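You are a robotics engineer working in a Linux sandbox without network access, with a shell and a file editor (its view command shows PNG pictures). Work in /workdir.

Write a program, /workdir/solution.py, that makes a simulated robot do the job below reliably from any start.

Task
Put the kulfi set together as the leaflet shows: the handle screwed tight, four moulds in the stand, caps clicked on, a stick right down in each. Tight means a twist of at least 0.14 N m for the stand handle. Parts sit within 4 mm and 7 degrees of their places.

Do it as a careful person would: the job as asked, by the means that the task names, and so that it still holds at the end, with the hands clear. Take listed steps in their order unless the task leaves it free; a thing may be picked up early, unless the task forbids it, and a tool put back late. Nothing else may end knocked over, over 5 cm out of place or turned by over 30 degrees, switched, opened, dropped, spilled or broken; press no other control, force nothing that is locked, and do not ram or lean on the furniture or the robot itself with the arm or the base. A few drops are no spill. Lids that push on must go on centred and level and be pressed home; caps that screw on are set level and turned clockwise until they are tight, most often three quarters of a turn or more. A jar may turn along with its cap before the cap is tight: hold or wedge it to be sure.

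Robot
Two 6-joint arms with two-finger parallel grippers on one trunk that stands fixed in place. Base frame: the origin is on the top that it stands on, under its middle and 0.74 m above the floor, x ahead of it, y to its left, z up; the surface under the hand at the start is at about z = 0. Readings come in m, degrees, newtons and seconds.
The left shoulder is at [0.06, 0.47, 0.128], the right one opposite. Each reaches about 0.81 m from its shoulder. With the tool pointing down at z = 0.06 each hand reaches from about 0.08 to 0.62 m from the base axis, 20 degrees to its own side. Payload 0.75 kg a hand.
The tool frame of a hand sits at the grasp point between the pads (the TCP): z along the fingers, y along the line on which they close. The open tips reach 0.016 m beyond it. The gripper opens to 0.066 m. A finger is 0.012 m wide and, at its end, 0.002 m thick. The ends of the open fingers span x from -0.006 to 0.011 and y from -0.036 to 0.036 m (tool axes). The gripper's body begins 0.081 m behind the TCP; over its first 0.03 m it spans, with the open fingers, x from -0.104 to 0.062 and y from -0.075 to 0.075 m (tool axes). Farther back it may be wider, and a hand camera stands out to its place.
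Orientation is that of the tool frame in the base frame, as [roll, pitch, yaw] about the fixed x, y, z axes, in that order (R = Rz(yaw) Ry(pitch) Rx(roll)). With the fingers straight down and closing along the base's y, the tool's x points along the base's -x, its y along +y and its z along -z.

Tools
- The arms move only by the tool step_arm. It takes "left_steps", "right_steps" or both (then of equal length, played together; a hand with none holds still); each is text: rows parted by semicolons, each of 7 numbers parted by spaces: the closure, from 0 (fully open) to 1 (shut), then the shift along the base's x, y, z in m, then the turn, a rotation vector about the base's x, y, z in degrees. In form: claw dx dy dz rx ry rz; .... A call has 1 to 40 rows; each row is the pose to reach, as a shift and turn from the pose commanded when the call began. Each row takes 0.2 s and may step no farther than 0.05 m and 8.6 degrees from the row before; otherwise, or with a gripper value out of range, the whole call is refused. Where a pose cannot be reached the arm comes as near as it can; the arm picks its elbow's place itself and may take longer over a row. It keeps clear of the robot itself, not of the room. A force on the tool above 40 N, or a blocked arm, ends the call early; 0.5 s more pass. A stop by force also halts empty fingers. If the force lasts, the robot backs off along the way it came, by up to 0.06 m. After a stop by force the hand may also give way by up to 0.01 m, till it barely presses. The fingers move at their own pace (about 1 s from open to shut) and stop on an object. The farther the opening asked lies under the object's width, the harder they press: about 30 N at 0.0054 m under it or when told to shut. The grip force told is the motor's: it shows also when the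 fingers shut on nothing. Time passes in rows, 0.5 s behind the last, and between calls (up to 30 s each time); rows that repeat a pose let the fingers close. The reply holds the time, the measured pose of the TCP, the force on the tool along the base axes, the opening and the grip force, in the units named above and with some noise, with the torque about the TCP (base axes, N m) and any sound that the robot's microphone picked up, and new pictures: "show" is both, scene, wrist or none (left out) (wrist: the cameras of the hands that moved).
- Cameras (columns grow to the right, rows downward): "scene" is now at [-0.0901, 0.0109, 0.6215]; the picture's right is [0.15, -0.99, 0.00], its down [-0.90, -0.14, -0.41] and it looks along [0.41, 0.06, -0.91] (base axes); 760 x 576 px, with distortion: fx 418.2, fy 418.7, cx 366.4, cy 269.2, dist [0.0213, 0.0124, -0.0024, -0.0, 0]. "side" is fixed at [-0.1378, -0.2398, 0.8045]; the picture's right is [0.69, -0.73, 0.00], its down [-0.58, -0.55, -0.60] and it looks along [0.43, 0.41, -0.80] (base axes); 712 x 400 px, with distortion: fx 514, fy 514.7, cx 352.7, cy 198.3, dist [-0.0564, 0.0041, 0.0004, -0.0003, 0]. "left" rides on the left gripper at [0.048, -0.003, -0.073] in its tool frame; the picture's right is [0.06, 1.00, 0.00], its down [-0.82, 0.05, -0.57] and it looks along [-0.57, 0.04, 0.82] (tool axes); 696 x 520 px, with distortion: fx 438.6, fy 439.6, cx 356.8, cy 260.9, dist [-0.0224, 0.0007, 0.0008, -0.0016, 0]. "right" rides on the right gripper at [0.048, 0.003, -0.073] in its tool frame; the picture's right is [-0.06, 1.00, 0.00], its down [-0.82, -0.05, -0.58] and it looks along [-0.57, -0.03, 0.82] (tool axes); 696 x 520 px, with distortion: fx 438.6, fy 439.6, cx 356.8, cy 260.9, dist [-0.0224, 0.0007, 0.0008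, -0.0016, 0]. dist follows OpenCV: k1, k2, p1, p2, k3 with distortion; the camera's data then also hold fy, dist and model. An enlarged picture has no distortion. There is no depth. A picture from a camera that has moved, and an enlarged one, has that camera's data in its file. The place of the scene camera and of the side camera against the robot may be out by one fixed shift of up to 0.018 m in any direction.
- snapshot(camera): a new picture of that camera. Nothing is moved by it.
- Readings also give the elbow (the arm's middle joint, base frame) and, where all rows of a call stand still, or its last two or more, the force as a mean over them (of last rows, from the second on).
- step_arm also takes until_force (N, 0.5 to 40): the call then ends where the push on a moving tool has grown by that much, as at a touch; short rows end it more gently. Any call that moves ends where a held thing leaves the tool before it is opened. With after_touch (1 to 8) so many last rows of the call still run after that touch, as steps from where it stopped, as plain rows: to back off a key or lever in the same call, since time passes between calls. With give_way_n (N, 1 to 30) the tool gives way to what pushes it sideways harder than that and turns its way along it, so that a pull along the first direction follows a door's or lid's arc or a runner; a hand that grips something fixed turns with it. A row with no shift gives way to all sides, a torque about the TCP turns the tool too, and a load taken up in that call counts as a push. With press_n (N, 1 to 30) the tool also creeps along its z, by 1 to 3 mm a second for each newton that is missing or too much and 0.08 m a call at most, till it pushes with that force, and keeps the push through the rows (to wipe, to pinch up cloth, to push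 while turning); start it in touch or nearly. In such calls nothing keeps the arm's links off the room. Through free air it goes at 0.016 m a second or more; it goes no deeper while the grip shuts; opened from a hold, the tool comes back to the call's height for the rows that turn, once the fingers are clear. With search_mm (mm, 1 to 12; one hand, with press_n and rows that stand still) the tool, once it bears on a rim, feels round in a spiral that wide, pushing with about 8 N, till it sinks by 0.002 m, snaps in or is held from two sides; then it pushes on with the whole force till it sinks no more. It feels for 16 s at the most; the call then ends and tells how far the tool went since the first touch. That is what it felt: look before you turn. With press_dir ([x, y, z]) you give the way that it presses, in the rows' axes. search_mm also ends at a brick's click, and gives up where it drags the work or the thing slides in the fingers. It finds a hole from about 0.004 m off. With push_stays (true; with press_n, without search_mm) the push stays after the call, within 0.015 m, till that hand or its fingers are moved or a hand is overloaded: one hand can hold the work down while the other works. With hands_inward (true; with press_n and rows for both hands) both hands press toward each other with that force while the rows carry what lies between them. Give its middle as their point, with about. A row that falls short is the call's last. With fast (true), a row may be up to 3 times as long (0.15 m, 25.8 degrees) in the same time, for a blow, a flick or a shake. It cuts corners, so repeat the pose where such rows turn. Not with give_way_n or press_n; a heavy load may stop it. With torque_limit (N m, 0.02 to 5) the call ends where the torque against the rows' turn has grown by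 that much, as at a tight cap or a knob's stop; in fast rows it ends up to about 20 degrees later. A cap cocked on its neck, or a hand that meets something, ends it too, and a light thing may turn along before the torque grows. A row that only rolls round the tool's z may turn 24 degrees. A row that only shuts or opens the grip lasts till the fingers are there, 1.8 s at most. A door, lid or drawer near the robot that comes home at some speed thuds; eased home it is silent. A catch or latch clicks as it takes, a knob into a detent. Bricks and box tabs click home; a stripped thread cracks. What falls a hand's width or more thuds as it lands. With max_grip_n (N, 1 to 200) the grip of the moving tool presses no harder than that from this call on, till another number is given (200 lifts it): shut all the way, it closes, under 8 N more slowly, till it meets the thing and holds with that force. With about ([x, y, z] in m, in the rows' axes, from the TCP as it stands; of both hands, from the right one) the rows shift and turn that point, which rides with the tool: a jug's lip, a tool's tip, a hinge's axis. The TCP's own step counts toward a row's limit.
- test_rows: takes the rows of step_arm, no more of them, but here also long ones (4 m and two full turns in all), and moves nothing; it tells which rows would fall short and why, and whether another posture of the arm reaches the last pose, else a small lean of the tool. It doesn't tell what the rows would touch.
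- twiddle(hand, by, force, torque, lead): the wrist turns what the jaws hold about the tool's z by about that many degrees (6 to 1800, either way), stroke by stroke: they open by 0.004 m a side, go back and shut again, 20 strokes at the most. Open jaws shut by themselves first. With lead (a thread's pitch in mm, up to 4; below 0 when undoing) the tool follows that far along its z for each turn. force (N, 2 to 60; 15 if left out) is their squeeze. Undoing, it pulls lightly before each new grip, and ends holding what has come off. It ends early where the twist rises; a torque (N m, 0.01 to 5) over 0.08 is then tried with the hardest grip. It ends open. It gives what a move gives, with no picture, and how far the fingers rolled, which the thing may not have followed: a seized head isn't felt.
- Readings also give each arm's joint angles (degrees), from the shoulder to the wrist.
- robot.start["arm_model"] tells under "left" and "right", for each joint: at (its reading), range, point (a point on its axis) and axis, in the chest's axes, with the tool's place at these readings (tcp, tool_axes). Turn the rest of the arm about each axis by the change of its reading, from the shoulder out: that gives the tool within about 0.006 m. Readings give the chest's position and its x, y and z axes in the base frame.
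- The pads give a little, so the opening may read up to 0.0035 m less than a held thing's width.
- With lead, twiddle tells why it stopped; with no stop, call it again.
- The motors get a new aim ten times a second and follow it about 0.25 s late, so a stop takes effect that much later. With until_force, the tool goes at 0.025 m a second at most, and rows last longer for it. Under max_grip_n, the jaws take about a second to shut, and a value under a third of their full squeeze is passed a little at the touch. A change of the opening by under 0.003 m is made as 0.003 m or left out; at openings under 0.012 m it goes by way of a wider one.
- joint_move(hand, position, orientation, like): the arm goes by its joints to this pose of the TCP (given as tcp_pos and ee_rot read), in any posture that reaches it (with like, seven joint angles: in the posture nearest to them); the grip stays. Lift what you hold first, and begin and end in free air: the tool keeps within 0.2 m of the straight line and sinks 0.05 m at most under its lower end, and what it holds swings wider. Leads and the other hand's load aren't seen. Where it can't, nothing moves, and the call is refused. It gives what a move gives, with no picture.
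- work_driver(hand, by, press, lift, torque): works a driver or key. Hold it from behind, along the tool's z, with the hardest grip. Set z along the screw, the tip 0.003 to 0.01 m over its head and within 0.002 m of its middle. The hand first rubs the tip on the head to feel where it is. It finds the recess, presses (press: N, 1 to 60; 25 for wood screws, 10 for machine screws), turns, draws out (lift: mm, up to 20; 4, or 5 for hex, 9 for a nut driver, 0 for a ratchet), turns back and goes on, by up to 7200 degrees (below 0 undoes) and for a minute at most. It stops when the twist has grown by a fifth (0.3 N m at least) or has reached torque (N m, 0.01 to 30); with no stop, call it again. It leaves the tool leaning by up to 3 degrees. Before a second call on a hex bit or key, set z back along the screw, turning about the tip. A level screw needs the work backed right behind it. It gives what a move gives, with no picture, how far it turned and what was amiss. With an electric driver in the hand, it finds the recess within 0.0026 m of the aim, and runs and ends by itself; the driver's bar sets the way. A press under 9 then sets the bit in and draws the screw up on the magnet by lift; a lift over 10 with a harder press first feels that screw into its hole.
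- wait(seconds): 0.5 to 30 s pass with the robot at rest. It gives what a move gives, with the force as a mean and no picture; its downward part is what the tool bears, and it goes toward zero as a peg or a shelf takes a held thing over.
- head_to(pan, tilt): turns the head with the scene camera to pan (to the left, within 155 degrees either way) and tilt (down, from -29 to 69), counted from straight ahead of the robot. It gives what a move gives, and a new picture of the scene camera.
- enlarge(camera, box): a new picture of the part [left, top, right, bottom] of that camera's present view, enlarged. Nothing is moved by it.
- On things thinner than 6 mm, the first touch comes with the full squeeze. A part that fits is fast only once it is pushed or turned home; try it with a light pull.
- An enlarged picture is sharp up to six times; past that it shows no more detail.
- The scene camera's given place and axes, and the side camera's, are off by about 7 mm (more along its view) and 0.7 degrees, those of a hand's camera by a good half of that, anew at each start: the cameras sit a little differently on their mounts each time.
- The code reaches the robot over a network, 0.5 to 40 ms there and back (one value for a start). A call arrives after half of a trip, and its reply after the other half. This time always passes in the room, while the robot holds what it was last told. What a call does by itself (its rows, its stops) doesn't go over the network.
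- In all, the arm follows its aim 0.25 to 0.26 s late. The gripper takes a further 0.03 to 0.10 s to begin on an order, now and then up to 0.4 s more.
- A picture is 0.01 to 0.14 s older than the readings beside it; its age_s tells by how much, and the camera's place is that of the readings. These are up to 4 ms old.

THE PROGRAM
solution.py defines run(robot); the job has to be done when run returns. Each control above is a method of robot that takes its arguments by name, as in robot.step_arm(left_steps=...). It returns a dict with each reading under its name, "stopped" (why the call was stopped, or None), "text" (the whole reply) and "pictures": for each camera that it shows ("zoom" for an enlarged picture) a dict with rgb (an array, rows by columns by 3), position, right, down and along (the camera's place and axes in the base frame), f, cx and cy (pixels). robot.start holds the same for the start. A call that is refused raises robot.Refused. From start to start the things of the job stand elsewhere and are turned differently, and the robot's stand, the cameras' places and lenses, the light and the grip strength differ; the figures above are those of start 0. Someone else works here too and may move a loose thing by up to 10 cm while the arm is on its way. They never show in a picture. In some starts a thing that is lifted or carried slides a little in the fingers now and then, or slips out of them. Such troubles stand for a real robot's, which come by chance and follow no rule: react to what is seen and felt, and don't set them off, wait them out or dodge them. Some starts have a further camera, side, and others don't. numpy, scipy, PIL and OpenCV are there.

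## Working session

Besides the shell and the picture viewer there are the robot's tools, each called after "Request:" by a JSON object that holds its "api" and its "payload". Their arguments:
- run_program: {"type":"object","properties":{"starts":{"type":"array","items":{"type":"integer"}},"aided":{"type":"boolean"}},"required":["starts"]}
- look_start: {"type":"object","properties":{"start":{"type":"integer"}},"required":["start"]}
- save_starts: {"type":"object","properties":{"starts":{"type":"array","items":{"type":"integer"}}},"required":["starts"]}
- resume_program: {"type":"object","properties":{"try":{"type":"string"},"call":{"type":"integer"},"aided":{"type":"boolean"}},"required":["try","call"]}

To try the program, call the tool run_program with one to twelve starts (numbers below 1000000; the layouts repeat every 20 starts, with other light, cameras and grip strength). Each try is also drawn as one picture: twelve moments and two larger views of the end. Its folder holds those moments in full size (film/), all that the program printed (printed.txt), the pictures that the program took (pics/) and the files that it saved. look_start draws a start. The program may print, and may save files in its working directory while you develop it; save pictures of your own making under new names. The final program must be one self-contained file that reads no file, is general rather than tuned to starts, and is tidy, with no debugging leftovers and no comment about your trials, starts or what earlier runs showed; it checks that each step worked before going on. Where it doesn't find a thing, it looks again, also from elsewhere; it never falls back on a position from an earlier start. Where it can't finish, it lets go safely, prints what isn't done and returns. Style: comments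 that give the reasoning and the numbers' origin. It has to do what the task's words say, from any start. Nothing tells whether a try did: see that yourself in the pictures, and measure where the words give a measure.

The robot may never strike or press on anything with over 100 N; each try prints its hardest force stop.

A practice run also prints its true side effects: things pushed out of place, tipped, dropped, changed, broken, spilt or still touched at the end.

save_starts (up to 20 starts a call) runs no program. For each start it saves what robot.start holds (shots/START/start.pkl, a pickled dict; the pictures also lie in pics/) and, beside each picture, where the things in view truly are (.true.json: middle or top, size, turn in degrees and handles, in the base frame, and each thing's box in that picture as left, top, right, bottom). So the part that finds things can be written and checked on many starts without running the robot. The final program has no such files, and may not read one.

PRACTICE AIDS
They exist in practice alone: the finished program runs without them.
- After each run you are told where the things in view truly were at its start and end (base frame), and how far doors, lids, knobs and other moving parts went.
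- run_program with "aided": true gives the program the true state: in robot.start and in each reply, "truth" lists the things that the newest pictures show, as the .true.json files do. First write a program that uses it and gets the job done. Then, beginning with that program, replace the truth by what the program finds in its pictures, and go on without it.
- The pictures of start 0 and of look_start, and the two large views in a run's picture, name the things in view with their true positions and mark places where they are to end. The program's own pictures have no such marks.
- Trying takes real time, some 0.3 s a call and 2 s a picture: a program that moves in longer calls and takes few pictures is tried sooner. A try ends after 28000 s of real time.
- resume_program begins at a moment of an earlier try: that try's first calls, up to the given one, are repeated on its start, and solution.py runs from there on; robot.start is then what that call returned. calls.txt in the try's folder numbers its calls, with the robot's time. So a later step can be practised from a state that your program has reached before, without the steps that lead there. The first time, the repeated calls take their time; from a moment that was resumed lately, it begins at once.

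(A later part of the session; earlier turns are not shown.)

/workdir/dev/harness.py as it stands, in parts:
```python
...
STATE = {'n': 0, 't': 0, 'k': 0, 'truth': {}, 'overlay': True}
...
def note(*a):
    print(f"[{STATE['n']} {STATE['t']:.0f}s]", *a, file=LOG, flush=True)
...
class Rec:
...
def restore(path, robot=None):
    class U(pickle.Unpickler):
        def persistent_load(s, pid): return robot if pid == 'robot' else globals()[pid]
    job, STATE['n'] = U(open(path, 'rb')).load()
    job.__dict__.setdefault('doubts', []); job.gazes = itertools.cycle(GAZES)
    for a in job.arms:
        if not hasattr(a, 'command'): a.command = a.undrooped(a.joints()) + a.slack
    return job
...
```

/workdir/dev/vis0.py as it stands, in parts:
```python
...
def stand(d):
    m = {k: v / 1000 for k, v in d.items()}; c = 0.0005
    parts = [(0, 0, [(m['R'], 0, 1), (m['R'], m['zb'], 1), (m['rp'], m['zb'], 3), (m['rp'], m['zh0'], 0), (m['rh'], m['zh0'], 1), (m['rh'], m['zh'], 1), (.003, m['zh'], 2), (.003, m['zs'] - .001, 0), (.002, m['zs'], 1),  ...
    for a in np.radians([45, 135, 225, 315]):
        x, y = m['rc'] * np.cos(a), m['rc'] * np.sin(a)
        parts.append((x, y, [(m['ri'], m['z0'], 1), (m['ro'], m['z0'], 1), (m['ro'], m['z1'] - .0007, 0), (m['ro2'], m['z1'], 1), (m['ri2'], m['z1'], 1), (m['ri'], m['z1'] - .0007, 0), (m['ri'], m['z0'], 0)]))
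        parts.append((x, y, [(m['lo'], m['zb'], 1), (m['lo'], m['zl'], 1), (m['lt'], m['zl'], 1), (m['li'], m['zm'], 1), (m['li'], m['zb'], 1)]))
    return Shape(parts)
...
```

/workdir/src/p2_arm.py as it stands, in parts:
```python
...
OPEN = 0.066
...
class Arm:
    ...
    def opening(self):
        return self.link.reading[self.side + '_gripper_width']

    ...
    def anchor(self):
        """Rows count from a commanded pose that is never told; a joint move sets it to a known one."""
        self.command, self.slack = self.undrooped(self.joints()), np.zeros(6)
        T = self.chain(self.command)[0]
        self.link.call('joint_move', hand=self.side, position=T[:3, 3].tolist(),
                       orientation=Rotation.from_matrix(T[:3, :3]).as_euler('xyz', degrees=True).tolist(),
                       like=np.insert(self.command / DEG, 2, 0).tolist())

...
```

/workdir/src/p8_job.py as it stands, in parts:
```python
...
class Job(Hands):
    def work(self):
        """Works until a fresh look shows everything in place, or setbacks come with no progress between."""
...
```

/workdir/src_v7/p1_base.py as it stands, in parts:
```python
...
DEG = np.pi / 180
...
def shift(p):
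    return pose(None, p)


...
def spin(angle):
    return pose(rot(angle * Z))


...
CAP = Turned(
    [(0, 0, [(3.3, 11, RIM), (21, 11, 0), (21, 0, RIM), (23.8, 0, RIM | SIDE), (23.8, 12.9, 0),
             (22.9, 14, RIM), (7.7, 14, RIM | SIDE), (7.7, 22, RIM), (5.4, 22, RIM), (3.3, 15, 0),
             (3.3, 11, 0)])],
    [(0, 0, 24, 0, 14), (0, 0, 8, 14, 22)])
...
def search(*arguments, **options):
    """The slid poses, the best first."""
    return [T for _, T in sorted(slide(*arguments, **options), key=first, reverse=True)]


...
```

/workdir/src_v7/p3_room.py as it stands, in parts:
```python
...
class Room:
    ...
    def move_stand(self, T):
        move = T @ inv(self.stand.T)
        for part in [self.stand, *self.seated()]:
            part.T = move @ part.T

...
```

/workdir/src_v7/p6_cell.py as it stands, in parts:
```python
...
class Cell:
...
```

View /workdir/m.png

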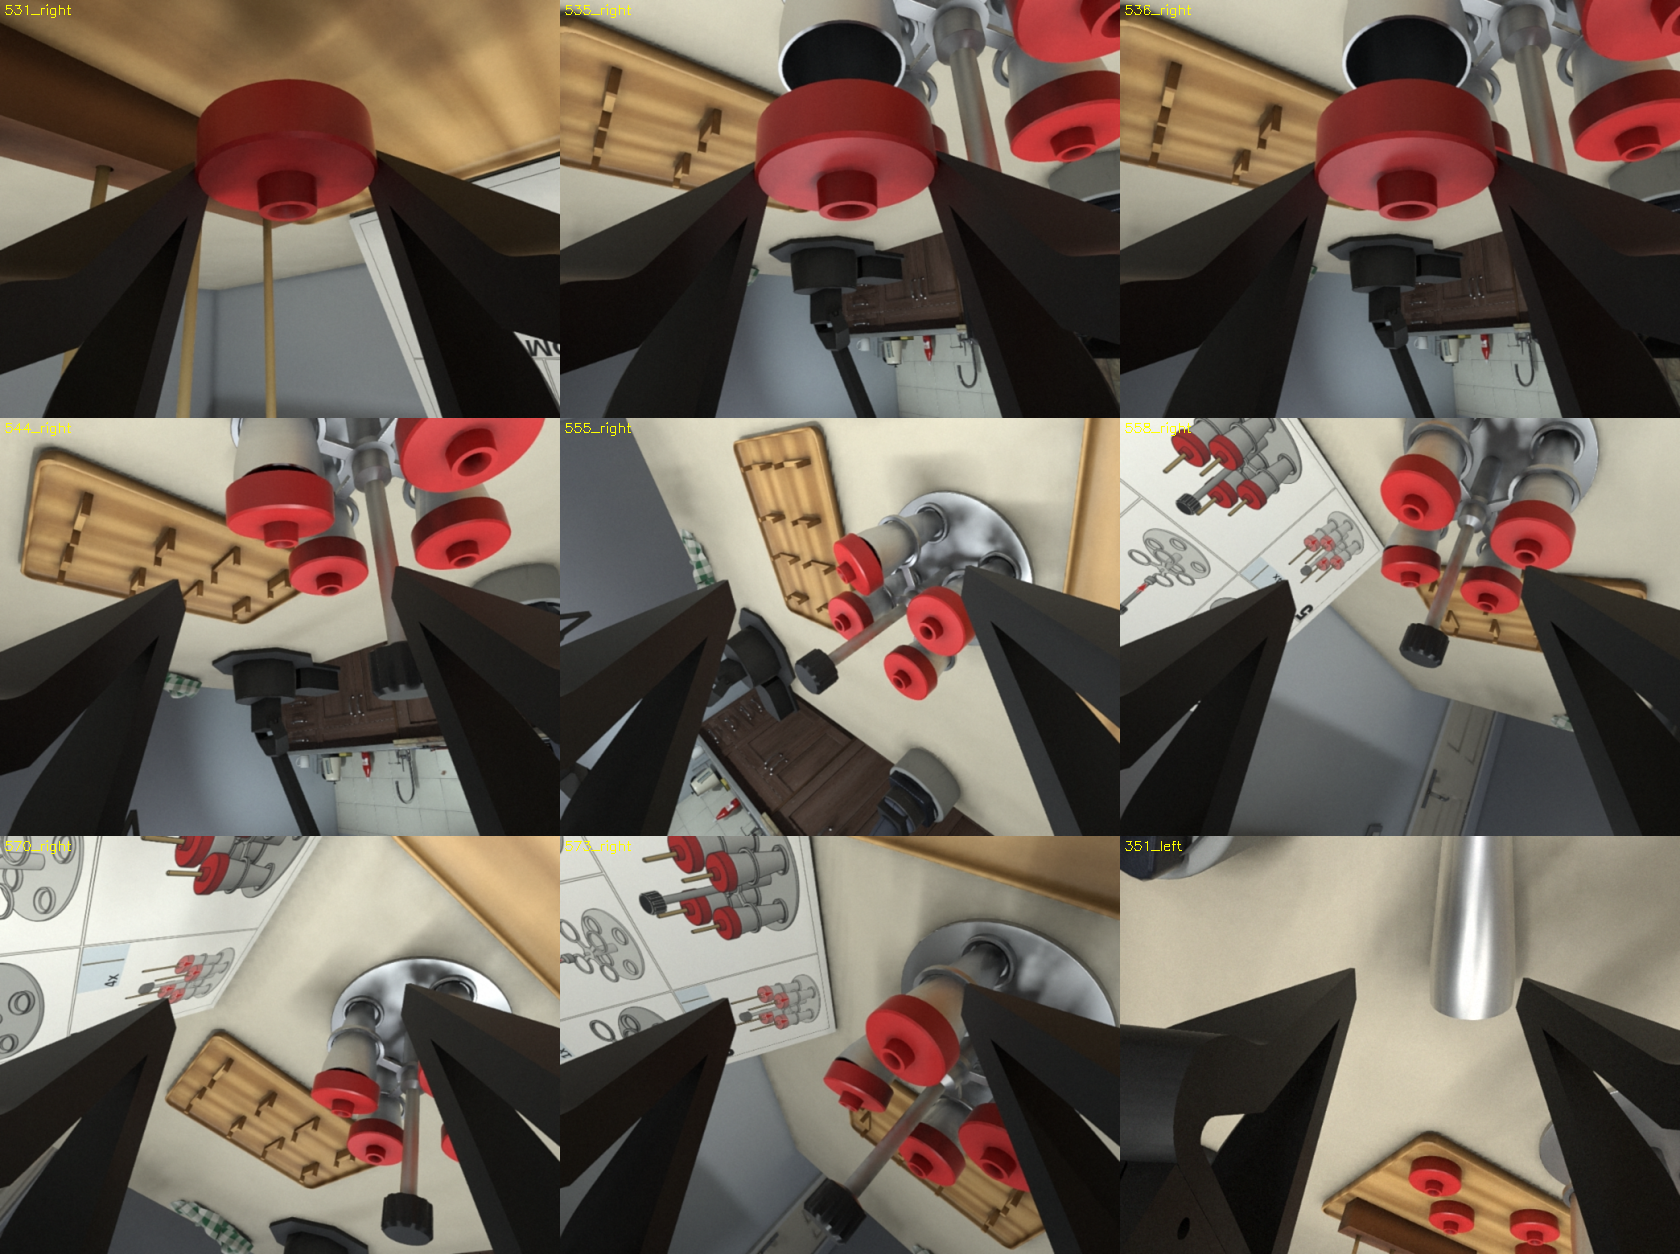

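```bash
cd /workdir && cat >> dev/harness.py <<'E'

def quiet():
    """logging without any call of its own"""
    global compare, tell_truth
    def tell_truth(c): note('truth', [(t['name'].split()[-1], [round(x * 1e3) for x in t['centre']], t.get('tilt'), t.get('yaw')) for t in STATE['truth'] if 'cloth' not in t['name']])
    compare = lambda c: None
E
cat > dev/quiet.sh <<'F'
#!/bin/bash
cat > /workdir/solution.py <<G
import sys; sys.path.insert(0,'/workdir/dev')
from harness import *
def run(robot):
    quiet(); Job(Rec(robot)).work()
G
F
chmod +x dev/quiet.sh; dev/quiet.sh
```

```text
(no output)
```

Request:
{"api": "run_program", "payload": {"starts": [402,422], "aided": true}}

```text
start 402: the program ran to its end; ended at 1053 s after 661 calls; force stops 0; side effects: none; picture: runs/038_start402/film.png
truly, at the start (base frame, m): kulfi stand middle [0.355, -0.046, 0.032], turned -87.0 degrees; kulfi mould middle [0.296, 0.225, 0.03], turned -90.0 degrees; kulfi stick middle [0.265, -0.33, 0.072], turned -90.0 degrees; kulfi mould middle [0.296, 0.145, 0.03], turned -90.0 degrees; kulfi stick middle [0.309, -0.332, 0.072], turned -90.0 degrees; kulfi mould middle [0.424, 0.225, 0.03], turned -90.0 degrees; kulfi stick middle [0.353, -0.33, 0.072], turned -90.0 degrees; kulfi mould middle [0.424, 0.145, 0.03], turned -90.0 degrees; kulfi stick middle [0.4, -0.33, 0.072], turned -90.0 degrees; mould cap middle [0.267, -0.195, 0.015], turned -90.0 degrees; mould cap middle [0.329, -0.25, 0.015], turned -90.0 degrees; mould cap middle [0.391, -0.195, 0.015], turned -90.0 degrees; mould cap middle [0.453, -0.25, 0.015], turned -90.0 degrees; stand handle middle [0.458, -0.33, 0.065], turned -90.0 degrees; mould tray middle [0.36, 0.185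, 0.013], turned -90.0 degrees; cap tray middle [0.36, -0.265, 0.018], turned -90.0 degrees
truly, at the end (base frame, m): kulfi stand middle [0.35, -0.055, 0.032], turned -110.0 degrees; kulfi mould middle [0.328, -0.008, 0.048], turned -114.0 degrees; kulfi stick middle [0.396, -0.033, 0.076], turned -102.0 degrees; kulfi mould middle [0.396, -0.033, 0.048], turned 154.0 degrees; kulfi stick middle [0.328, -0.008, 0.076], turned -160.0 degrees; kulfi mould middle [0.303, -0.076, 0.048], turned -120.0 degrees; kulfi stick middle [0.304, -0.076, 0.076], turned -171.0 degrees; kulfi mould middle [0.371, -0.101, 0.048], turned 71.0 degrees; kulfi stick middle [0.371, -0.101, 0.076], turned -74.0 degrees; mould cap middle [0.371, -0.101, 0.093], turned -143.0 degrees; mould cap middle [0.303, -0.076, 0.093], turned -31.0 degrees; mould cap middle [0.396, -0.033, 0.093], turned -98.0 degrees; mould cap middle [0.328, -0.008, 0.093], turned -60.0 degrees; stand handle middle [0.35, -0.055, 0.115], turned -170.0 degrees; roti cloth middle [0.206, 0.681, 0.013], its own corners [[0.13, 0.686, 0.001], [0.206, 0.728, 0.001], [0.332, 0.732, 0.001], [0.219, 0.63, 0.001]], 30% lying open; cap tray middle [0.36, -0.265, 0.018], turned -90.0 degrees
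Looking again: the stick sits askew.

start 422: the program ran to its end; ended at 1114 s after 657 calls; force stops 0; side effects: none; picture: runs/038_start422/film.png
truly, at the start (base frame, m): kulfi stand middle [0.355, -0.046, 0.032], turned -87.0 degrees; kulfi mould middle [0.296, 0.225, 0.03], turned -90.0 degrees; kulfi stick middle [0.265, -0.33, 0.072], turned -90.0 degrees; kulfi mould middle [0.296, 0.145, 0.03], turned -90.0 degrees; kulfi stick middle [0.31, -0.332, 0.072], turned -90.0 degrees; kulfi mould middle [0.424, 0.225, 0.03], turned -90.0 degrees; kulfi stick middle [0.353, -0.33, 0.072], turned -90.0 degrees; kulfi mould middle [0.424, 0.145, 0.03], turned -90.0 degrees; kulfi stick middle [0.4, -0.33, 0.072], turned -90.0 degrees; mould cap middle [0.267, -0.195, 0.015], turned -90.0 degrees; mould cap middle [0.329, -0.25, 0.015], turned -90.0 degrees; mould cap middle [0.391, -0.195, 0.015], turned -90.0 degrees; mould cap middle [0.453, -0.25, 0.015], turned -90.0 degrees; stand handle middle [0.458, -0.33, 0.065], turned -90.0 degrees; mould tray middle [0.36, 0.185, 0.013], turned -90.0 degrees; cap tray middle [0.36, -0.265, 0.018], turned -90.0 degrees
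truly, at the end (base frame, m): kulfi stand middle [0.344, -0.041, 0.032], turned -151.0 degrees; kulfi mould middle [0.294, -0.027, 0.048], turned -121.0 degrees; kulfi stick middle [0.392, -0.054, 0.076], turned -101.0 degrees; kulfi mould middle [0.358, 0.008, 0.048], turned 178.0 degrees; kulfi stick middle [0.359, 0.008, 0.076], turned 166.0 degrees; kulfi mould middle [0.33, -0.089, 0.048], turned -7.0 degrees; kulfi stick middle [0.293, -0.027, 0.076], turned -162.0 degrees; kulfi mould middle [0.392, -0.054, 0.048], turned 33.0 degrees; kulfi stick middle [0.33, -0.09, 0.076], turned -71.0 degrees; mould cap middle [0.358, 0.008, 0.093], turned -152.0 degrees; mould cap middle [0.392, -0.054, 0.093], turned 73.0 degrees; mould cap middle [0.294, -0.027, 0.093], turned 158.0 degrees; mould cap middle [0.33, -0.089, 0.093], turned 50.0 degrees; stand handle middle [0.344, -0.041, 0.115], turned -36.0 degrees; roti cloth middle [0.206, 0.681, 0.013], its own corners [[0.13, 0.686, 0.001], [0.206, 0.728, 0.001], [0.332, 0.732, 0.001], [0.219, 0.631, 0.001]], 30% lying open; cap tray middle [0.36, -0.265, 0.018], turned -90.0 degrees
```

```bash
cd /workdir && python3 - <<'E'
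import re,glob
for f in sorted(glob.glob('runs/03[68]*/log.txt')):
    L=open(f).read().split('\n'); kind=None
    for i,l in enumerate(L):
        m=re.search(r'PLAN (\w+) \S+ .* (left|right) (\d+) (\S+)',l)
        if m: kind=m.group(1); pl=m.group(2,3,4)
        if kind=='cap' and '] landed' in l:
            prev=[x for x in L[i-6:i] if 'down' in x or 'sight mould' in x]
            print(f[5:17],pl,'|',re.sub(r'\[\d+ \d+s\] |\[[^]]*\]deg','',' '.join(prev+[l]+[x for x in L[i+1:i+3] if 'placed' in x])))
E
cat runs/037_start402/pics/544_right.json
```

```text
036_start263 ('right', '20', '3') | sight mould 0.81 [-1.1 -2.  -0.1]mm  down 3 [-0.3 -0.4  1.1]mm  landed [-0.9 -2.2  3.4]mm  placed [3.1 2.4 1.7]mm 
036_start263 ('right', '35', '2') | sight mould 0.8 [-0.5 -0.3 -0.2]mm  down 3 [-0.5 -1.1 -0.5]mm  landed [-0.7 -2.3  2.3]mm  placed [-0.1 -0.3  1.9]mm 
036_start263 ('left', '20', '1') | sight mould 0.81 [-0.5  1.8  0.5]mm  down 3 [-0.1 -0.5 -0.4]mm  landed [0.  0.3 1.3]mm  placed [-0.4 -0.3  1.3]mm 
036_start263 ('left', '50', '0') | sight mould 0.8 [-0.1  2.1  0.2]mm  down 3 [ 0.4 -1.1  0.6]mm  landed [0.8 0.1 1.4]mm  placed [ 0.1 -0.5  1.5]mm 
036_start283 ('right', '20', '1') | sight mould 0.81 [-0.7 -1.1 -0.4]mm  down 3 [0.7 1.2 5.3]mm  landed [ 0.2 -0.6  2.2]mm  placed [ 0.4 -0.8  1.8]mm 
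036_start283 ('right', '35', '0') | sight mould 0.8 [-1.4 -0.9 -0.1]mm  down 3 [-0.4 -0.1  0.2]mm  landed [-0.3 -0.7  2. ]mm  placed [-0.2  0.   1.5]mm 
036_start283 ('left', '20', '3') | sight mould 0.81 [-0.3  0.6  0.7]mm  down 3 [-1.  -0.7  0.6]mm  landed [-1.8  0.5  1.3]mm  placed [ 0.4 -0.5  1. ]mm 
036_start283 ('left', '20', '2') | sight mould 0.79 [0.3 0.6 0.6]mm  down 3 [-0.2 -0.4 -0.3]mm  landed [0.6 0.3 1.1]mm  placed [0.  0.6 1.3]mm 
036_start285 ('left', '20', '3') | sight mould 0.8 [ 0.3 -0.1  1. ]mm  down 3 [-0.1 -0.6  0. ]mm  landed [-0.7  0.1  1.4]mm  placed [-0.4 -0.1  1.4]mm 
036_start285 ('left', '20', '0') | sight mould 0.82 [-0.5  0.3 -0.3]mm  down 3 [-0.6 -0.2  0.5]mm  landed [-0.2  0.8  2.4]mm  placed [0.1 0.2 1.8]mm 
036_start285 ('left', '20', '2') | sight mould 0.81 [-0.  -0.2  0.3]mm  down 3 [ 0.7 -0.3  1.3]mm  landed [0.2 0.2 1.2]mm  placed [0.2 0.4 1.5]mm 
036_start285 ('left', '35', '1') | sight mould 0.82 [ 0.3 -0.5 -0. ]mm  down 3 [-0.2  0.   0.1]mm  landed [-1.  -0.5  1.7]mm  placed [-0.9 -0.4  2. ]mm 
036_start291 ('right', '20', '3') | sight mould 0.79 [-1.7 -0.9 -0. ]mm  down 3 [ 0.5 -0.7  1.3]mm  landed [ 0.1 -1.1  2.3]mm  placed [1.7 0.3 1.5]mm 
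036_start291 ('right', '20', '0') | sight mould 0.8 [-0.9  0.1 -0.1]mm  down 3 [ 1.5 -0.1  5.9]mm  landed [ 0.8 -1.3  1.4]mm 
036_start291 ('right', '35', '2') | sight mould 0.73 [ 0.8  0.4 -0. ]mm  down 3 [2.4 1.1 6. ]mm  landed [-1.7 -0.   4.1]mm  placed [-0.3 -0.1  1.6]mm 
036_start291 ('right', '35', '1') | sight mould 0.79 [ 0.1  1.1 -0.3]mm  down 3 [1.2 0.5 2.3]mm  landed [ 1.8 -0.5  1.8]mm  placed [ 1.1 -0.3  1.8]mm 
036_start295 ('right', '20', '3') | sight mould 0.78 [-0.3  0.2  0.1]mm  down 3 [ 0.7  0.5 -0.1]mm  landed [ 0.1 -1.7  1.9]mm  placed [ 0.4 -0.8  1.5]mm 
036_start295 ('right', '35', '0') | sight mould 0.8 [-1.4 -0.9  0.2]mm  down 3 [-0.1  0.8  0.2]mm  landed [0.7 0.1 1.4]mm 
036_start295 ('left', '20', '2') | sight mould 0.8 [-0.8  0.8 -0.1]mm  down 3 [0.1 0.7 0.5]mm  landed [-0.4  0.7  3. ]mm  placed [-0.4  0.8  1.8]mm 
036_start295 ('left', '50', '1') | sight mould 0.78 [ 0.5  2.3 -0.2]mm  down 3 [ 0.1 -0.   1.6]mm  landed [-0.7  0.9  1.6]mm  placed [-0.2 -0.5  1.1]mm 
036_start299 ('right', '20', '1') | sight mould 0.8 [-1.4  0.   0.1]mm  down 3 [-0.3  0.3 -0. ]mm  landed [0.1 0.6 1.9]mm  placed [0.4 0.4 1.8]mm 
036_start299 ('right', '35', '2') | sight mould 0.78 [ 1.  -1.7 -0.4]mm  down 3 [0.5 0.1 0.1]mm  landed [-0.4  0.8  2.2]mm  placed [-0.4  0.6  1.7]mm 
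036_start299 ('left', '20', '3') | sight mould 0.76 [0.5 2.2 0.5]mm  down 3 [-1.  -0.2  0.4]mm  landed [ 1.  -0.3  1. ]mm  placed [ 1.  -0.5  1. ]mm 
036_start299 ('left', '35', '0') | sight mould 0.8 [-2.1 -0.4  0.3]mm  down 3 [ 0.8 -0.6  3.8]mm  landed [ 0.3 -0.3  1.4]mm  placed [-0.4 -0.1  1. ]mm 
038_start402 ('right', '20', '2') | sight mould 0.81 [-1.3 -0.3 -0. ]mm  down 3 [ 0.1 -0.6 -0.7]mm  landed [ 0.5 -2.2  2.4]mm  placed [ 0.2 -0.5  2.2]mm 
038_start402 ('right', '20', '3') | sight mould 0.81 [-0.6 -0.9 -0.3]mm  down 3 [-0.3  0.1 -0.3]mm  landed [-1.3 -1.   2.2]mm  placed [-0.8 -0.4  2. ]mm 
038_start402 ('right', '35', '1') | sight mould 0.79 [-0.4  0.6  0.3]mm  down 3 [-0.2  0.2 -0.1]mm  landed [-0.8 -0.8  2. ]mm  placed [-0.3 -0.4  1.8]mm 
038_start402 ('right', '50', '0') | sight mould 0.82 [-1.6  0.4  0.4]mm  down 3 [0.6 0.2 1.5]mm  landed [ 1.3 -0.6  4.2]mm  placed [ 0.1 -0.2  1.4]mm 
038_start422 ('right', '20', '2') | sight mould 0.82 [ 1.  -0.7 -0. ]mm  down 3 [ 0.4 -0.6 -0. ]mm  landed [-0.6 -2.3  1.6]mm  placed [-1.4  0.6  1.7]mm 
038_start422 ('right', '20', '1') | sight mould 0.81 [-1.9 -0.3 -0.1]mm  down 3 [0.7 2.4 5.6]mm  landed [-1.2 -0.1  1.5]mm  placed [0.2 0.2 1.8]mm 
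038_start422 ('right', '35', '3') | sight mould 0.79 [ 0.  -0.9  0.3]mm  down 3 [ 0.3 -0.3  0.5]mm  landed [ 0.6 -1.3  1.8]mm  placed [-0.4  0.   1.3]mm 
038_start422 ('left', '50', '0') | sight mould 0.77 [ 1.3  1.4 -0.4]mm  down 3 [0.7 0.3 0.6]mm  landed [-0.2  1.2  1.4]mm  placed [-0.4 -2.1  1.8]mm 
{"position": [0.4793, -0.1323, 0.2016], "right": [-0.7945, -0.6058, 0.0416], "down": [-0.1672, 0.284, 0.9441], "along": [-0.5838, 0.7431, -0.327], "f": 438.6, "cx": 356.8, "cy": 260.9, "fy": 439.6, "dist": [-0.0224, 0.0007, 0.0008, -0.0016, 0], "model": "radial", "age_s": 0.092}
```

```bash
cd /workdir && grep -nE "PLAN cap|checkpoint" runs/038_start402/log.txt | tail -22 | cut -c1-120; grep "stick sits askew" -B8 runs/038_start402/log.txt | cut -c1-200
```

```text
166:[299 476s] checkpoint 299
176:[330 535s] checkpoint 330
191:[359 584s] checkpoint 359
213:[367 591s] checkpoint 367
214:[367 591s] PLAN cap 1.7 (329.9,-249.3,4.5) z(-2.0,1.5,1.00) right 20 2
225:[389 630s] checkpoint 389
232:[402 645s] checkpoint 402
233:[402 645s] PLAN cap 1.8 (268.3,-194.0,4.6) z(-2.2,1.4,1.00) right 20 3
244:[422 678s] checkpoint 422
251:[439 697s] checkpoint 439
252:[439 697s] PLAN cap 2.5 (454.1,-250.3,4.1) z(-2.0,0.8,1.00) right 35 1
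263:[461 735s] checkpoint 461
270:[479 764s] checkpoint 479
271:[479 764s] PLAN cap 4.7 (392.6,-194.8,4.0) z(-2.2,0.5,1.00) right 50 0
282:[504 803s] checkpoint 504
289:[520 829s] checkpoint 520
302:[528 836s] checkpoint 528
335:[566 896s] checkpoint 566
354:[596 954s] checkpoint 596
373:[624 1003s] checkpoint 624
392:[653 1046s] checkpoint 653
404:[661 1053s] checkpoint 661
[549 878s] down 59 [ 0.5  1.  -0.5]mm [-0.3  0.   0.2]deg
[550 879s] down 45 [ 0.1 -0.7  0.9]mm [ 0.1 -0.1  0.3]deg
[551 881s] down 31 [ 1.2 -0.8  0.1]mm [ 0.2 -0.1 -0.3]deg
[552 882s] down 17 [ 0.2 -0.4 -0.9]mm [-0.1  0.5 -0.1]deg
[553 884s] down 3 [-0.3  1.8  1.4]mm [-0.1 -0.4 -0.3]deg
[555 886s] landed [-2.7  0.3  0.5]mm [-0.1 -0.1  0.7]deg
[558 889s] sight stick 0.64 [-14.4  24.6   0.4]mm [0.2 0.  0. ]deg
[558 889s] placed [-16.9  24.6   0.9]mm [ 0.  -0.2 20.3]deg
[558 889s] TROUBLE the stick sits askew
```

```bash
cd /workdir && cp runs/038_start402/ck_479.pkl dev/ck402.pkl && cat > dev/res402.sh <<'F'
#!/bin/bash
cat > /workdir/solution.py <<G
import sys; sys.path.insert(0,'/workdir/dev')
from harness import *
def run(robot):
    job = restore('/workdir/dev/ck402.pkl', Rec(robot)); job.link.reading = robot.start; STATE['n'] = 497
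    room = job.room
    room.move_stand(shift([0.005, 0.004, 0]) @ room.stand.T @ spin(-9 * DEG))
    for arm in job.arms:
        arm.closure = 1 - arm.opening() / OPEN; arm.way_out = None; arm.anchor()
    _examine = Cell.examine
    def examine(s, part):
        _tri = triangulate
        def tri(views, *a):
            pickle.dump((views, a[0] is CAP, a[1]), open(f"views{STATE['n']}.pkl", 'wb')); return _tri(views, *a)
        sys.modules['harness'].triangulate = tri
        try: return _examine(s, part)
        finally: sys.modules['harness'].triangulate = _tri
    Cell.examine = examine
    _give = Job.take_stock; count = [0]
    def take_stock(s):
        count[0] += 1
        if count[0] > $1: raise SystemExit
        _give(s)
    Job.take_stock = take_stock
    try: job.work()
    except SystemExit: pass
G
F
chmod +x dev/res402.sh; dev/res402.sh 4
```

```text
(no output)
```

Request:
{"api": "resume_program", "payload": {"try": "037_start402", "call": 497, "aided": true}}

```text
start 402: the program ran to its end; ended at 1090 s after 127 calls; force stops 0; side effects: none; picture: runs/039_start402/film.png
truly, at the start (base frame, m): kulfi stand middle [0.355, -0.046, 0.032], turned -87.0 degrees; kulfi mould middle [0.296, 0.225, 0.03], turned -90.0 degrees; kulfi stick middle [0.265, -0.33, 0.072], turned -90.0 degrees; kulfi mould middle [0.296, 0.145, 0.03], turned -90.0 degrees; kulfi stick middle [0.309, -0.332, 0.072], turned -90.0 degrees; kulfi mould middle [0.424, 0.225, 0.03], turned -90.0 degrees; kulfi stick middle [0.353, -0.33, 0.072], turned -90.0 degrees; kulfi mould middle [0.424, 0.145, 0.03], turned -90.0 degrees; kulfi stick middle [0.4, -0.33, 0.072], turned -90.0 degrees; mould cap middle [0.267, -0.195, 0.015], turned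 -90.0 degrees; mould cap middle [0.329, -0.25, 0.015], turned -90.0 degrees; mould cap middle [0.391, -0.195, 0.015], turned -90.0 degrees; mould cap middle [0.453, -0.25, 0.015], turned -90.0 degrees; stand handle middle [0.458, -0.33, 0.065], turned -90.0 degrees; mould tray middle [0.36, 0.185, 0.013], turned -90.0 degrees; cap tray middle [0.36, -0.265, 0.018], turned -90.0 degrees
truly, at the end (base frame, m): kulfi stand middle [0.355, -0.051, 0.032], turned -119.0 degrees; kulfi mould middle [0.341, -0.001, 0.048], turned 165.0 degrees; kulfi stick middle [0.265, -0.33, 0.072], turned -90.0 degrees; kulfi mould middle [0.404, -0.036, 0.048], turned 159.0 degrees; kulfi stick middle [0.309, -0.332, 0.072], turned -90.0 degrees; kulfi mould middle [0.305, -0.065, 0.048], turned -120.0 degrees; kulfi stick middle [0.353, -0.33, 0.072], turned -90.0 degrees; kulfi mould middle [0.368, -0.1, 0.048], turned -46.0 degrees; kulfi stick middle [0.4, -0.33, 0.072], turned -90.0 degrees; mould cap middle [0.305, -0.065, 0.093], turned 130.0 degrees; mould cap middle [0.4, -0.03, 0.097], turned 83.0 degrees; mould cap middle [0.368, -0.1, 0.093], turned -109.0 degrees; mould cap middle [0.341, -0.001, 0.093], turned -60.0 degrees; stand handle middle [0.355, -0.051, 0.115], turned -169.0 degrees; kulfi leaflet middle [0.614, -0.14, 0.133], turned -88.0 degrees; cap tray middle [0.36, -0.265, 0.018], turned -90.0 degrees
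Looking again: what looked like a cap is none.
Looking again: a mould is nowhere to be seen.
Looking again: what looked like a cap is none.
Looking again: what looked like a mould is none.
```

```bash
cd /workdir && ls && wc -l src/*.py && ls runs/039_start402 | head -50 && cat dev/res402.sh
```

```text
dev
m.png
m0.png
m1.png
mont.py
pics
runs
shots
solution.py
solution_024.py
solution_037.py
src
src_v1
src_v2
src_v3
src_v4
src_v5
src_v6
src_v7
start0
   546 src/p1_base.py
   343 src/p2_arm.py
   217 src/p3_room.py
   149 src/p4_sense.py
   125 src/p5_find.py
   277 src/p6_cell.py
   254 src/p7_hands.py
   336 src/p8_job.py
  2247 total
all.pkl
calls.txt
ck_506.pkl
ck_523.pkl
ck_590.pkl
ck_597.pkl
ck_616.pkl
detail.txt
film
film.png
log.txt
ov
pano505.pkl
pano505.png
pano522.pkl
pano522.png
pano589.pkl
pano589.png
pano615.pkl
pano615.png
pics
printed.txt
solution.py
truth506.pkl
truth523.pkl
truth590.pkl
truth616.pkl
views512.pkl
views596.pkl
views605.pkl
views622.pkl
#!/bin/bash
cat > /workdir/solution.py <<G
import sys; sys.path.insert(0,'/workdir/dev')
from harness import *
def run(robot):
    job = restore('/workdir/dev/ck402.pkl', Rec(robot)); job.link.reading = robot.start; STATE['n'] = 497
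    room = job.room
    room.move_stand(shift([0.005, 0.004, 0]) @ room.stand.T @ spin(-9 * DEG))
    for arm in job.arms:
        arm.closure = 1 - arm.opening() / OPEN; arm.way_out = None; arm.anchor()
    _examine = Cell.examine
    def examine(s, part):
        _tri = triangulate
        def tri(views, *a):
            pickle.dump((views, a[0] is CAP, a[1]), open(f"views{STATE['n']}.pkl", 'wb')); return _tri(views, *a)
        sys.modules['harness'].triangulate = tri
        try: return _examine(s, part)
        finally: sys.modules['harness'].triangulate = _tri
    Cell.examine = examine
    _give = Job.take_stock; count = [0]
    def take_stock(s):
        count[0] += 1
        if count[0] > $1: raise SystemExit
        _give(s)
    Job.take_stock = take_stock
    try: job.work()
    except SystemExit: pass
G
```

```bash
cd /workdir && cat src/p8*.py
```

```text
# ---------------------------------------------------------------------------------------------
# The job
# ---------------------------------------------------------------------------------------------

# Heights above its seat (mm): at which a part's foot is 4 to 6 mm short of the stud, ring, rim or
# hole that it has to meet, and at which it hovers for a look before that.
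ENTRY = {'handle': 13, 'mould': 56, 'cap': 15, 'stick': 101}
HOVER = {'handle': 30, 'mould': 65, 'cap': 38, 'stick': 109}
RELAY = 6       # what setting a part down on the way costs, on the scale of Room.rate


class Job(Hands):
    def work(self):
        """Works until a fresh look shows everything in place, or setbacks come with no progress between."""
        setbacks, least_left = 0, np.inf
        while setbacks < 10:
            try:
                self.take_stock()
                if not self.left_to_do():
                    return
                kind = next(iter(self.left_to_do()))
                for _ in range(24):
                    self.next_step(kind)
                    if kind not in self.left_to_do():
                        break
            except Trouble as trouble:
                print(f'Looking again: {trouble}.')
                note('TROUBLE', trouble); tell_truth(self)
            left = sum(self.left_to_do().values())
            setbacks, least_left = 0 if left < least_left else setbacks + 1, min(left, least_left)
        self.give_up()

    def left_to_do(self):
        left = {kind: len(seats) - sum(part.seat is not None and (part.fast or kind in ('mould', 'stick'))
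                                       for part in self.room.all(kind)) for kind, seats in SEATS.items()}
        return {kind: count for kind, count in left.items() if count}

    def clear_hands(self):
        """Takes both hands out of the work; a part that is still held comes along."""
        for arm in self.arms:
            if arm.held:
                arm.jaws(0)     # if the part is gone, the fingers now shut
            if arm.held and not self.holds(arm):
                self.room.parts.remove(arm.held)
                arm.held = None
            if arm.way_out is not None and not arm.held and arm.closure == 1:
                arm.jaws(arm.opening() + 14 * MM)
            self.withdraw(arm)
        for arm in self.arms:
            try:
                self.park(arm)
            except Trouble:
                # Nothing overhangs the work, so a hand that seems to be caught in it can go up next time.
                if arm.tool()[2, 3] < 0.25:
                    arm.way_out = lifted(arm.tool(), LIFT)
                raise

    def take_stock(self):
        if self.head is None:
            self.begin()
        self.clear_hands()
        self.survey()
        if not self.calibrated:
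            self.calibrate()
            self.survey()
        compare(self); checkpoint(self, f"{STATE['n']}")

    def give_up(self):
        try:
            for arm in self.arms:
                if self.holds(arm):
                    self.put_aside(arm)
            self.clear_hands()
        except Trouble as trouble:
            print(f'Stopping here: {trouble}.')
        left = [f'{count} x {kind}' for kind, count in self.left_to_do().items()]
        print('Not done:', ', '.join(left) or 'the last check')

    def next_step(self, kind):
        room = self.room
        held = next((arm.held for arm in self.arms if arm.held), None)
        stray = next((part for part in room.parts if part.stray), None)
        loose = next((part for part in room.all(kind) if part.seat is not None and not part.fast), None)
        if held:
            self.bring(held.kind)
        elif stray:
            self.examine(stray)
        elif kind == 'handle' and not any(self.reaches_knob(arm, room.stand.T) for arm in self.arms):
            self.drag_stand()
        elif kind == 'handle' and loose:
            self.screw(loose)
        elif kind == 'cap' and loose:
            self.click(loose)
        elif all(part.seat is not None for part in room.all(kind)):
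            self.look_around(kind)
        else:
            self.bring(kind)
        checkpoint(self, f"{STATE['n']}")

    # -- planning

    def plan(self, kind):
        """The cheapest way to get one more part of this kind into a seat, if need be by way of the table.

        Returns the cost and the first move: part, its pose, arm and grip, then a seat or a pose on the table.
        """
        room = self.room
        parts = [part for part in room.all(kind) if part.seat is None]
        held = [part for part in parts if part.arm]
        # What lies askew on the stand is in the way of the rest.
        on_stand = [part for part in parts if np.hypot(*(part.centre() - room.stand.centre())[:2]) < 76 * MM]
        parts = held or on_stand or parts
        holds = list(itertools.product(self.arms, GRIPS[kind])) + [(part.arm, part.grip) for part in held]

        def costs(T, holds, lift=LIFT, spare=()):
            return {(arm, grip): self.stance(arm, T, grip, lift, spare)[0] for arm, grip in holds}

        onward = dict.fromkeys(holds, (np.inf, None))

        def offer(costs, extra, goal):
            for hold, cost in costs.items():
                onward[hold] = min(onward[hold], (cost + extra, goal), key=first)

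        fit_to_seat = [(arm, grip) for arm, grip in holds if (grip.axial or kind != 'handle') and not grip.spoilt]
        gone_by_then = parts if len(parts) == 1 else ()
        for seat in room.free_seats(kind):
            offer(costs(room.seat_pose(kind, seat), fit_to_seat, HOVER[kind] * MM, gone_by_then), 0, seat)
        if held:
            starts = [(part, part.T, {(part.arm, part.grip): 0}) for part in held]
        else:
            poses = [(part, part.T) for part in parts]
            if kind == 'stick':     # which is the same at both ends
                poses += [(part, part.T @ lying(135, -90)) for part in parts if not stands_up(part.T)]
            starts = [(part, T, costs(T, holds, spare=[part])) for part, T in poses]
            for part, _, options in starts:     # what has failed is put off, and then tried in other ways
                for hold in options:
                    options[hold] += room.random.uniform(0, 4, sum(map(part.is_like, self.doubts))).sum()

        def best():
            return min(((cost + onward[hold][0], part, T, *hold, onward[hold][1])
                        for part, T, options in starts for hold, cost in options.items()), key=first)

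        if best()[0] > 2 * RELAY:
            for T, options in 2 * [(T, costs(T, holds)) for T in room.rests(kind)]:
                offer(options, RELAY + min(cost + onward[hold][0] for hold, cost in options.items()), T)
        return best()

    def bring(self, kind):
        cost, part, T, arm, grip, goal = self.plan(kind)
        note('PLAN', kind, round(cost, 1), ps(T), arm.side, round(np.degrees(np.arccos(-grip.in_hand[2, 2]))), goal if isinstance(goal, int) else goal is not None and ps(goal))
        if cost == np.inf and part.arm:
            return self.put_aside(part.arm)
        if cost == np.inf:
            raise Trouble(f'no hand can bring a {kind} to the stand')
        if not arm.held:
            part.T = T
            self.take(arm, part, grip)
        if isinstance(goal, int):
            self.put_in(arm, goal)
        else:
            self.set_down(arm, goal)

    # -- the steps

    def put_in(self, arm, seat):
        part, room = arm.held, self.room
        hover = HOVER[part.kind] * MM
        self.carry(arm, room.seat_pose(part.kind, seat), hover)
        above, snaps = arm.tool(), self.link.snaps
        for misses in range(4):
            arm.way_out = above
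            self.inspect(arm)
            if part.grip.spoilt:
                raise Trouble(f'the {part.kind} cannot be made out in the fingers')
            goal = self.aim(arm, seat)
            # After a miss, the same aim would miss again.
            aside = shift(room.random.normal(size=3) * (1, 1, 0) * min(misses, 1.5) * MM)
            if self.lower(arm, aside @ goal, ENTRY[part.kind] * MM, goal[:3, 2]):
                break
            self.withdraw(arm)
        else:
            part.grip.spoilt = True
            raise Trouble(f'the {part.kind} does not go in')
        self.let_go(arm)
        # Now and then a cap snaps home as it is set down, and then it needs no other check.
        part.fast = part.kind == 'cap' and self.link.snaps > snaps
        if not part.fast:
            part.T = self.sight(arm, part)
            note('placed', gs(goal, part.T))
            if not part.sits_on(goal):
                raise Trouble(f'the {part.kind} sits askew')
        part.seat, part.T = seat, room.seat_pose(part.kind, seat)

    def aim(self, arm, seat):
        """Where the held part has to go. Part and target are taken from one camera, whose errors so cancel."""
        part, room = arm.held, self.room
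        if part.kind == 'handle':
            T = self.sight(arm, room.stand)
            room.move_stand(on_table(T))
            return shift(place(T, 63 * MM * Z) - 9 * MM * Z)
        if part.kind == 'cap':
            return self.sight(arm, room.on_seat('mould', seat)) @ shift(78 * MM * Z)
        if part.kind == 'mould':
            self.watch_stand()
            return room.seat_pose('mould', seat)
        # The hand's camera does not see a stick's tip, but the head does.
        cap, tool = room.on_seat('cap', seat), arm.tool()
        view = self.head_view(place(cap.T, 40 * MM * Z), 45 * MM)
        blurs = (14, 10, 7, 5, 3, 2, 1.5)
        trust = belief(4 * MM, 0.1 * MM, 1 * DEG, 1 * DEG)
        T, share, count = fit([view], CAP, cap.T, trust, others=room.besides(cap), blurs=blurs)
        note('cap by head', round(share, 2), gs(cap.T, T))
        if count and share < 0.5:       # with the hand in front of the cap, the last look has to do
            raise Trouble('the stand is not where it was')
        hole, foot = place(T, 15 * MM * Z), room.seat_pose('stick', seat)[:3, 3]
        pad = place(tool, part.grip.pad) - part.T[:3, 3]
        trust = belief(2 * MM, 2 * MM, 0.5 * DEG, 3 * DEG, tool[:3, [2, 0, 1]], pad) + belief(1, 1.5 * MM, 1, 1)
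        turned = [turned_about(part.T[:3, 3] + pad, a * DEG * tool[:3, 1]) @ part.T for a in (0, -3, 3, -6, 6)]
        T, share, _ = max((fit([view], STICK, T, trust, part.T, room.besides(part), blurs) for T in turned), key=second)
        note('stick by head', round(share, 2), gs(part.T, T))
        if share > 0.5:
            part.T, part.grip.in_hand = T, inv(tool) @ T
        return pose(swing(Z, hole - foot), foot)

    def best_hold(self, part, grips):
        cost, arm, grip = min(((self.stance(arm, part.T, grip, spare=[part])[0], arm, grip)
                               for arm in self.arms for grip in grips), key=first)
        if cost == np.inf:
            raise Trouble(f'no hand can get at the {part.kind}')
        return arm, grip

    def click(self, cap):
        """Presses a cap home with the fingertips, harder step by step, until it is heard to snap."""
        arm, grip = self.best_hold(cap, PRESSES)
        snaps = self.link.snaps
        tool = self.approach(arm, cap, grip)
        arm.glide(lifted(tool, 4 * MM), 0.02)
        arm.settle(lifted(tool, 4 * MM), grip.pad)
        for force in range(12, 37, 4):
            reply = arm.press(force, tool)
            note('press', force, gs(tool, arm.tool()), reply['stopped'], extra(reply), reply[arm.side + '_contact_force'])
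            if self.link.snaps > snaps or reply['stopped'] or tool[2, 3] - arm.tool()[2, 3] > 9 * MM:
                break
        arm.relax()
        self.withdraw(arm)
        if self.link.snaps > snaps:
            cap.fast, cap.T = True, self.room.seat_pose('cap', cap.seat)
        else:
            self.pull(cap)

    def pull(self, cap):
        """Lifts a cap that was not heard to snap. If its mould comes along, it is fast and goes back."""
        room, seat = self.room, cap.seat
        mould, home = room.on_seat('mould', seat), room.seat_pose('cap', seat)
        arm, grip = self.best_hold(cap, GRIPS['cap'])
        self.take(arm, cap, grip)
        view, others = arm.look(), room.besides(mould)
        stays, comes = (recognise(view, MOULD, T, others, 2 * MM).share for T in (mould.T, cap.T @ inv(home) @ mould.T))
        note('pull', round(stays, 2), round(comes, 2))
        if comes > stays:
            self.lower(arm, home, LIFT - 5 * MM)
            self.let_go(arm)
            cap.seat, cap.fast, cap.T = seat, True, home

    def reaches_knob(self, arm, stand):
        """Whether the hand can come straight down on the handle, with some reach to spare."""
        towards = heading_of(stand[:3, 3] - arm.shoulder)
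        return arm.solve(pose(hand_axes(towards, 0), stand[:3, 3] + 0.225 * Z)) is not None

    def screw(self, handle):
        """Turns the handle by strokes of 300 degrees, some five in all, until the twist rises."""
        room = self.room
        arm = min(self.arms, key=lambda arm: self.stance(arm, handle.T, KNOB, 0, [handle])[0])
        arm.glide(self.approach(arm, handle, KNOB), 0.02)
        for stroke in range(12):
            arm.roll(-160 * DEG)
            idle = arm.roll(-148 * DEG)     # the wrist's own friction
            stand = self.sight(arm, room.stand, range(0, 90, 6))
            room.move_stand(on_table(stand))
            self.close_in(arm, KNOB.tool(shift(stand[:3, 3] + 56 * MM * Z), arm.tool()), KNOB, handle)
            # Bearing down keeps the stand from turning along; much harder, the fingers slide down the knob.
            force, twists = np.clip(2 * stroke - 2, 8, 14), []
            for angle in range(-125, 151, 25):
                twists.append(arm.roll(angle * DEG, force) - idle)
                # 0.14 N m is asked for; the reading is good to some hundredths.
                handle.fast = len(twists) > 1 and min(twists[-2:]) > 0.2
                if handle.fast:
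                    break
            note('stroke', stroke, idle, np.round(twists, 2), ps(stand))
            arm.relax()
            arm.jaws(KNOB.opening)
            if handle.fast:
                room.move_stand(on_table(self.sight(arm, room.stand, range(0, 90, 6))))
                handle.T = room.seat_pose('handle', 0)
                arm.way_out = arm.tool() @ KNOB.back
                return self.withdraw(arm)
        raise Trouble('the handle does not get tight')

    def drag_stand(self):
        """Slides the stand by one of its rings, by as little as brings its stud under a hand."""
        room, stand = self.room, self.room.stand
        offsets = sorted(itertools.product(range(-120, 121, 15), range(-120, 121, 15), [0]), key=np.linalg.norm)
        for offset in np.array(offsets) * MM:
            way = np.concatenate([place(stand.T, STAND.skin) + t * offset for t in (0.25, 0.5, 0.75, 1)])
            if (any(self.reaches_knob(arm, shift(offset - 8 * MM * unit(offset)) @ stand.T) for arm in self.arms)
                    and room.distance(way, [stand, *room.seated()], table=False).min() > 4 * MM):
                break
        else:
            raise Trouble('there is no free place for the stand within reach')
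        rings = [stand.T @ shift([x * MM, y * MM, 0]) for x, y in RINGS]
        cost, tool, arm, grip = min(((*self.stance(arm, T, grip, 0), arm, grip) for arm in self.arms
                                     for grip in RING_GRIPS for T in rings), key=first)
        if cost == np.inf:
            raise Trouble('no hand can get at the stand')
        arm.jaws(grip.opening)
        self.go(arm, arm.reach(tool @ grip.back))
        self.watch_stand()
        arm.way_out = tool @ grip.back
        self.close_in(arm, tool, grip, stand)
        start = arm.tool()
        arm.way_out = None
        try:
            arm.glide(shift(offset) @ start, 0.03)
        finally:
            room.move_stand(on_table(arm.tool() @ inv(start) @ stand.T))
            arm.way_out = arm.tool() @ grip.back
        arm.relax()
        arm.jaws(grip.opening)
        self.withdraw(arm)
        self.watch_stand()


def run(robot):
    Job(robot).work()
```

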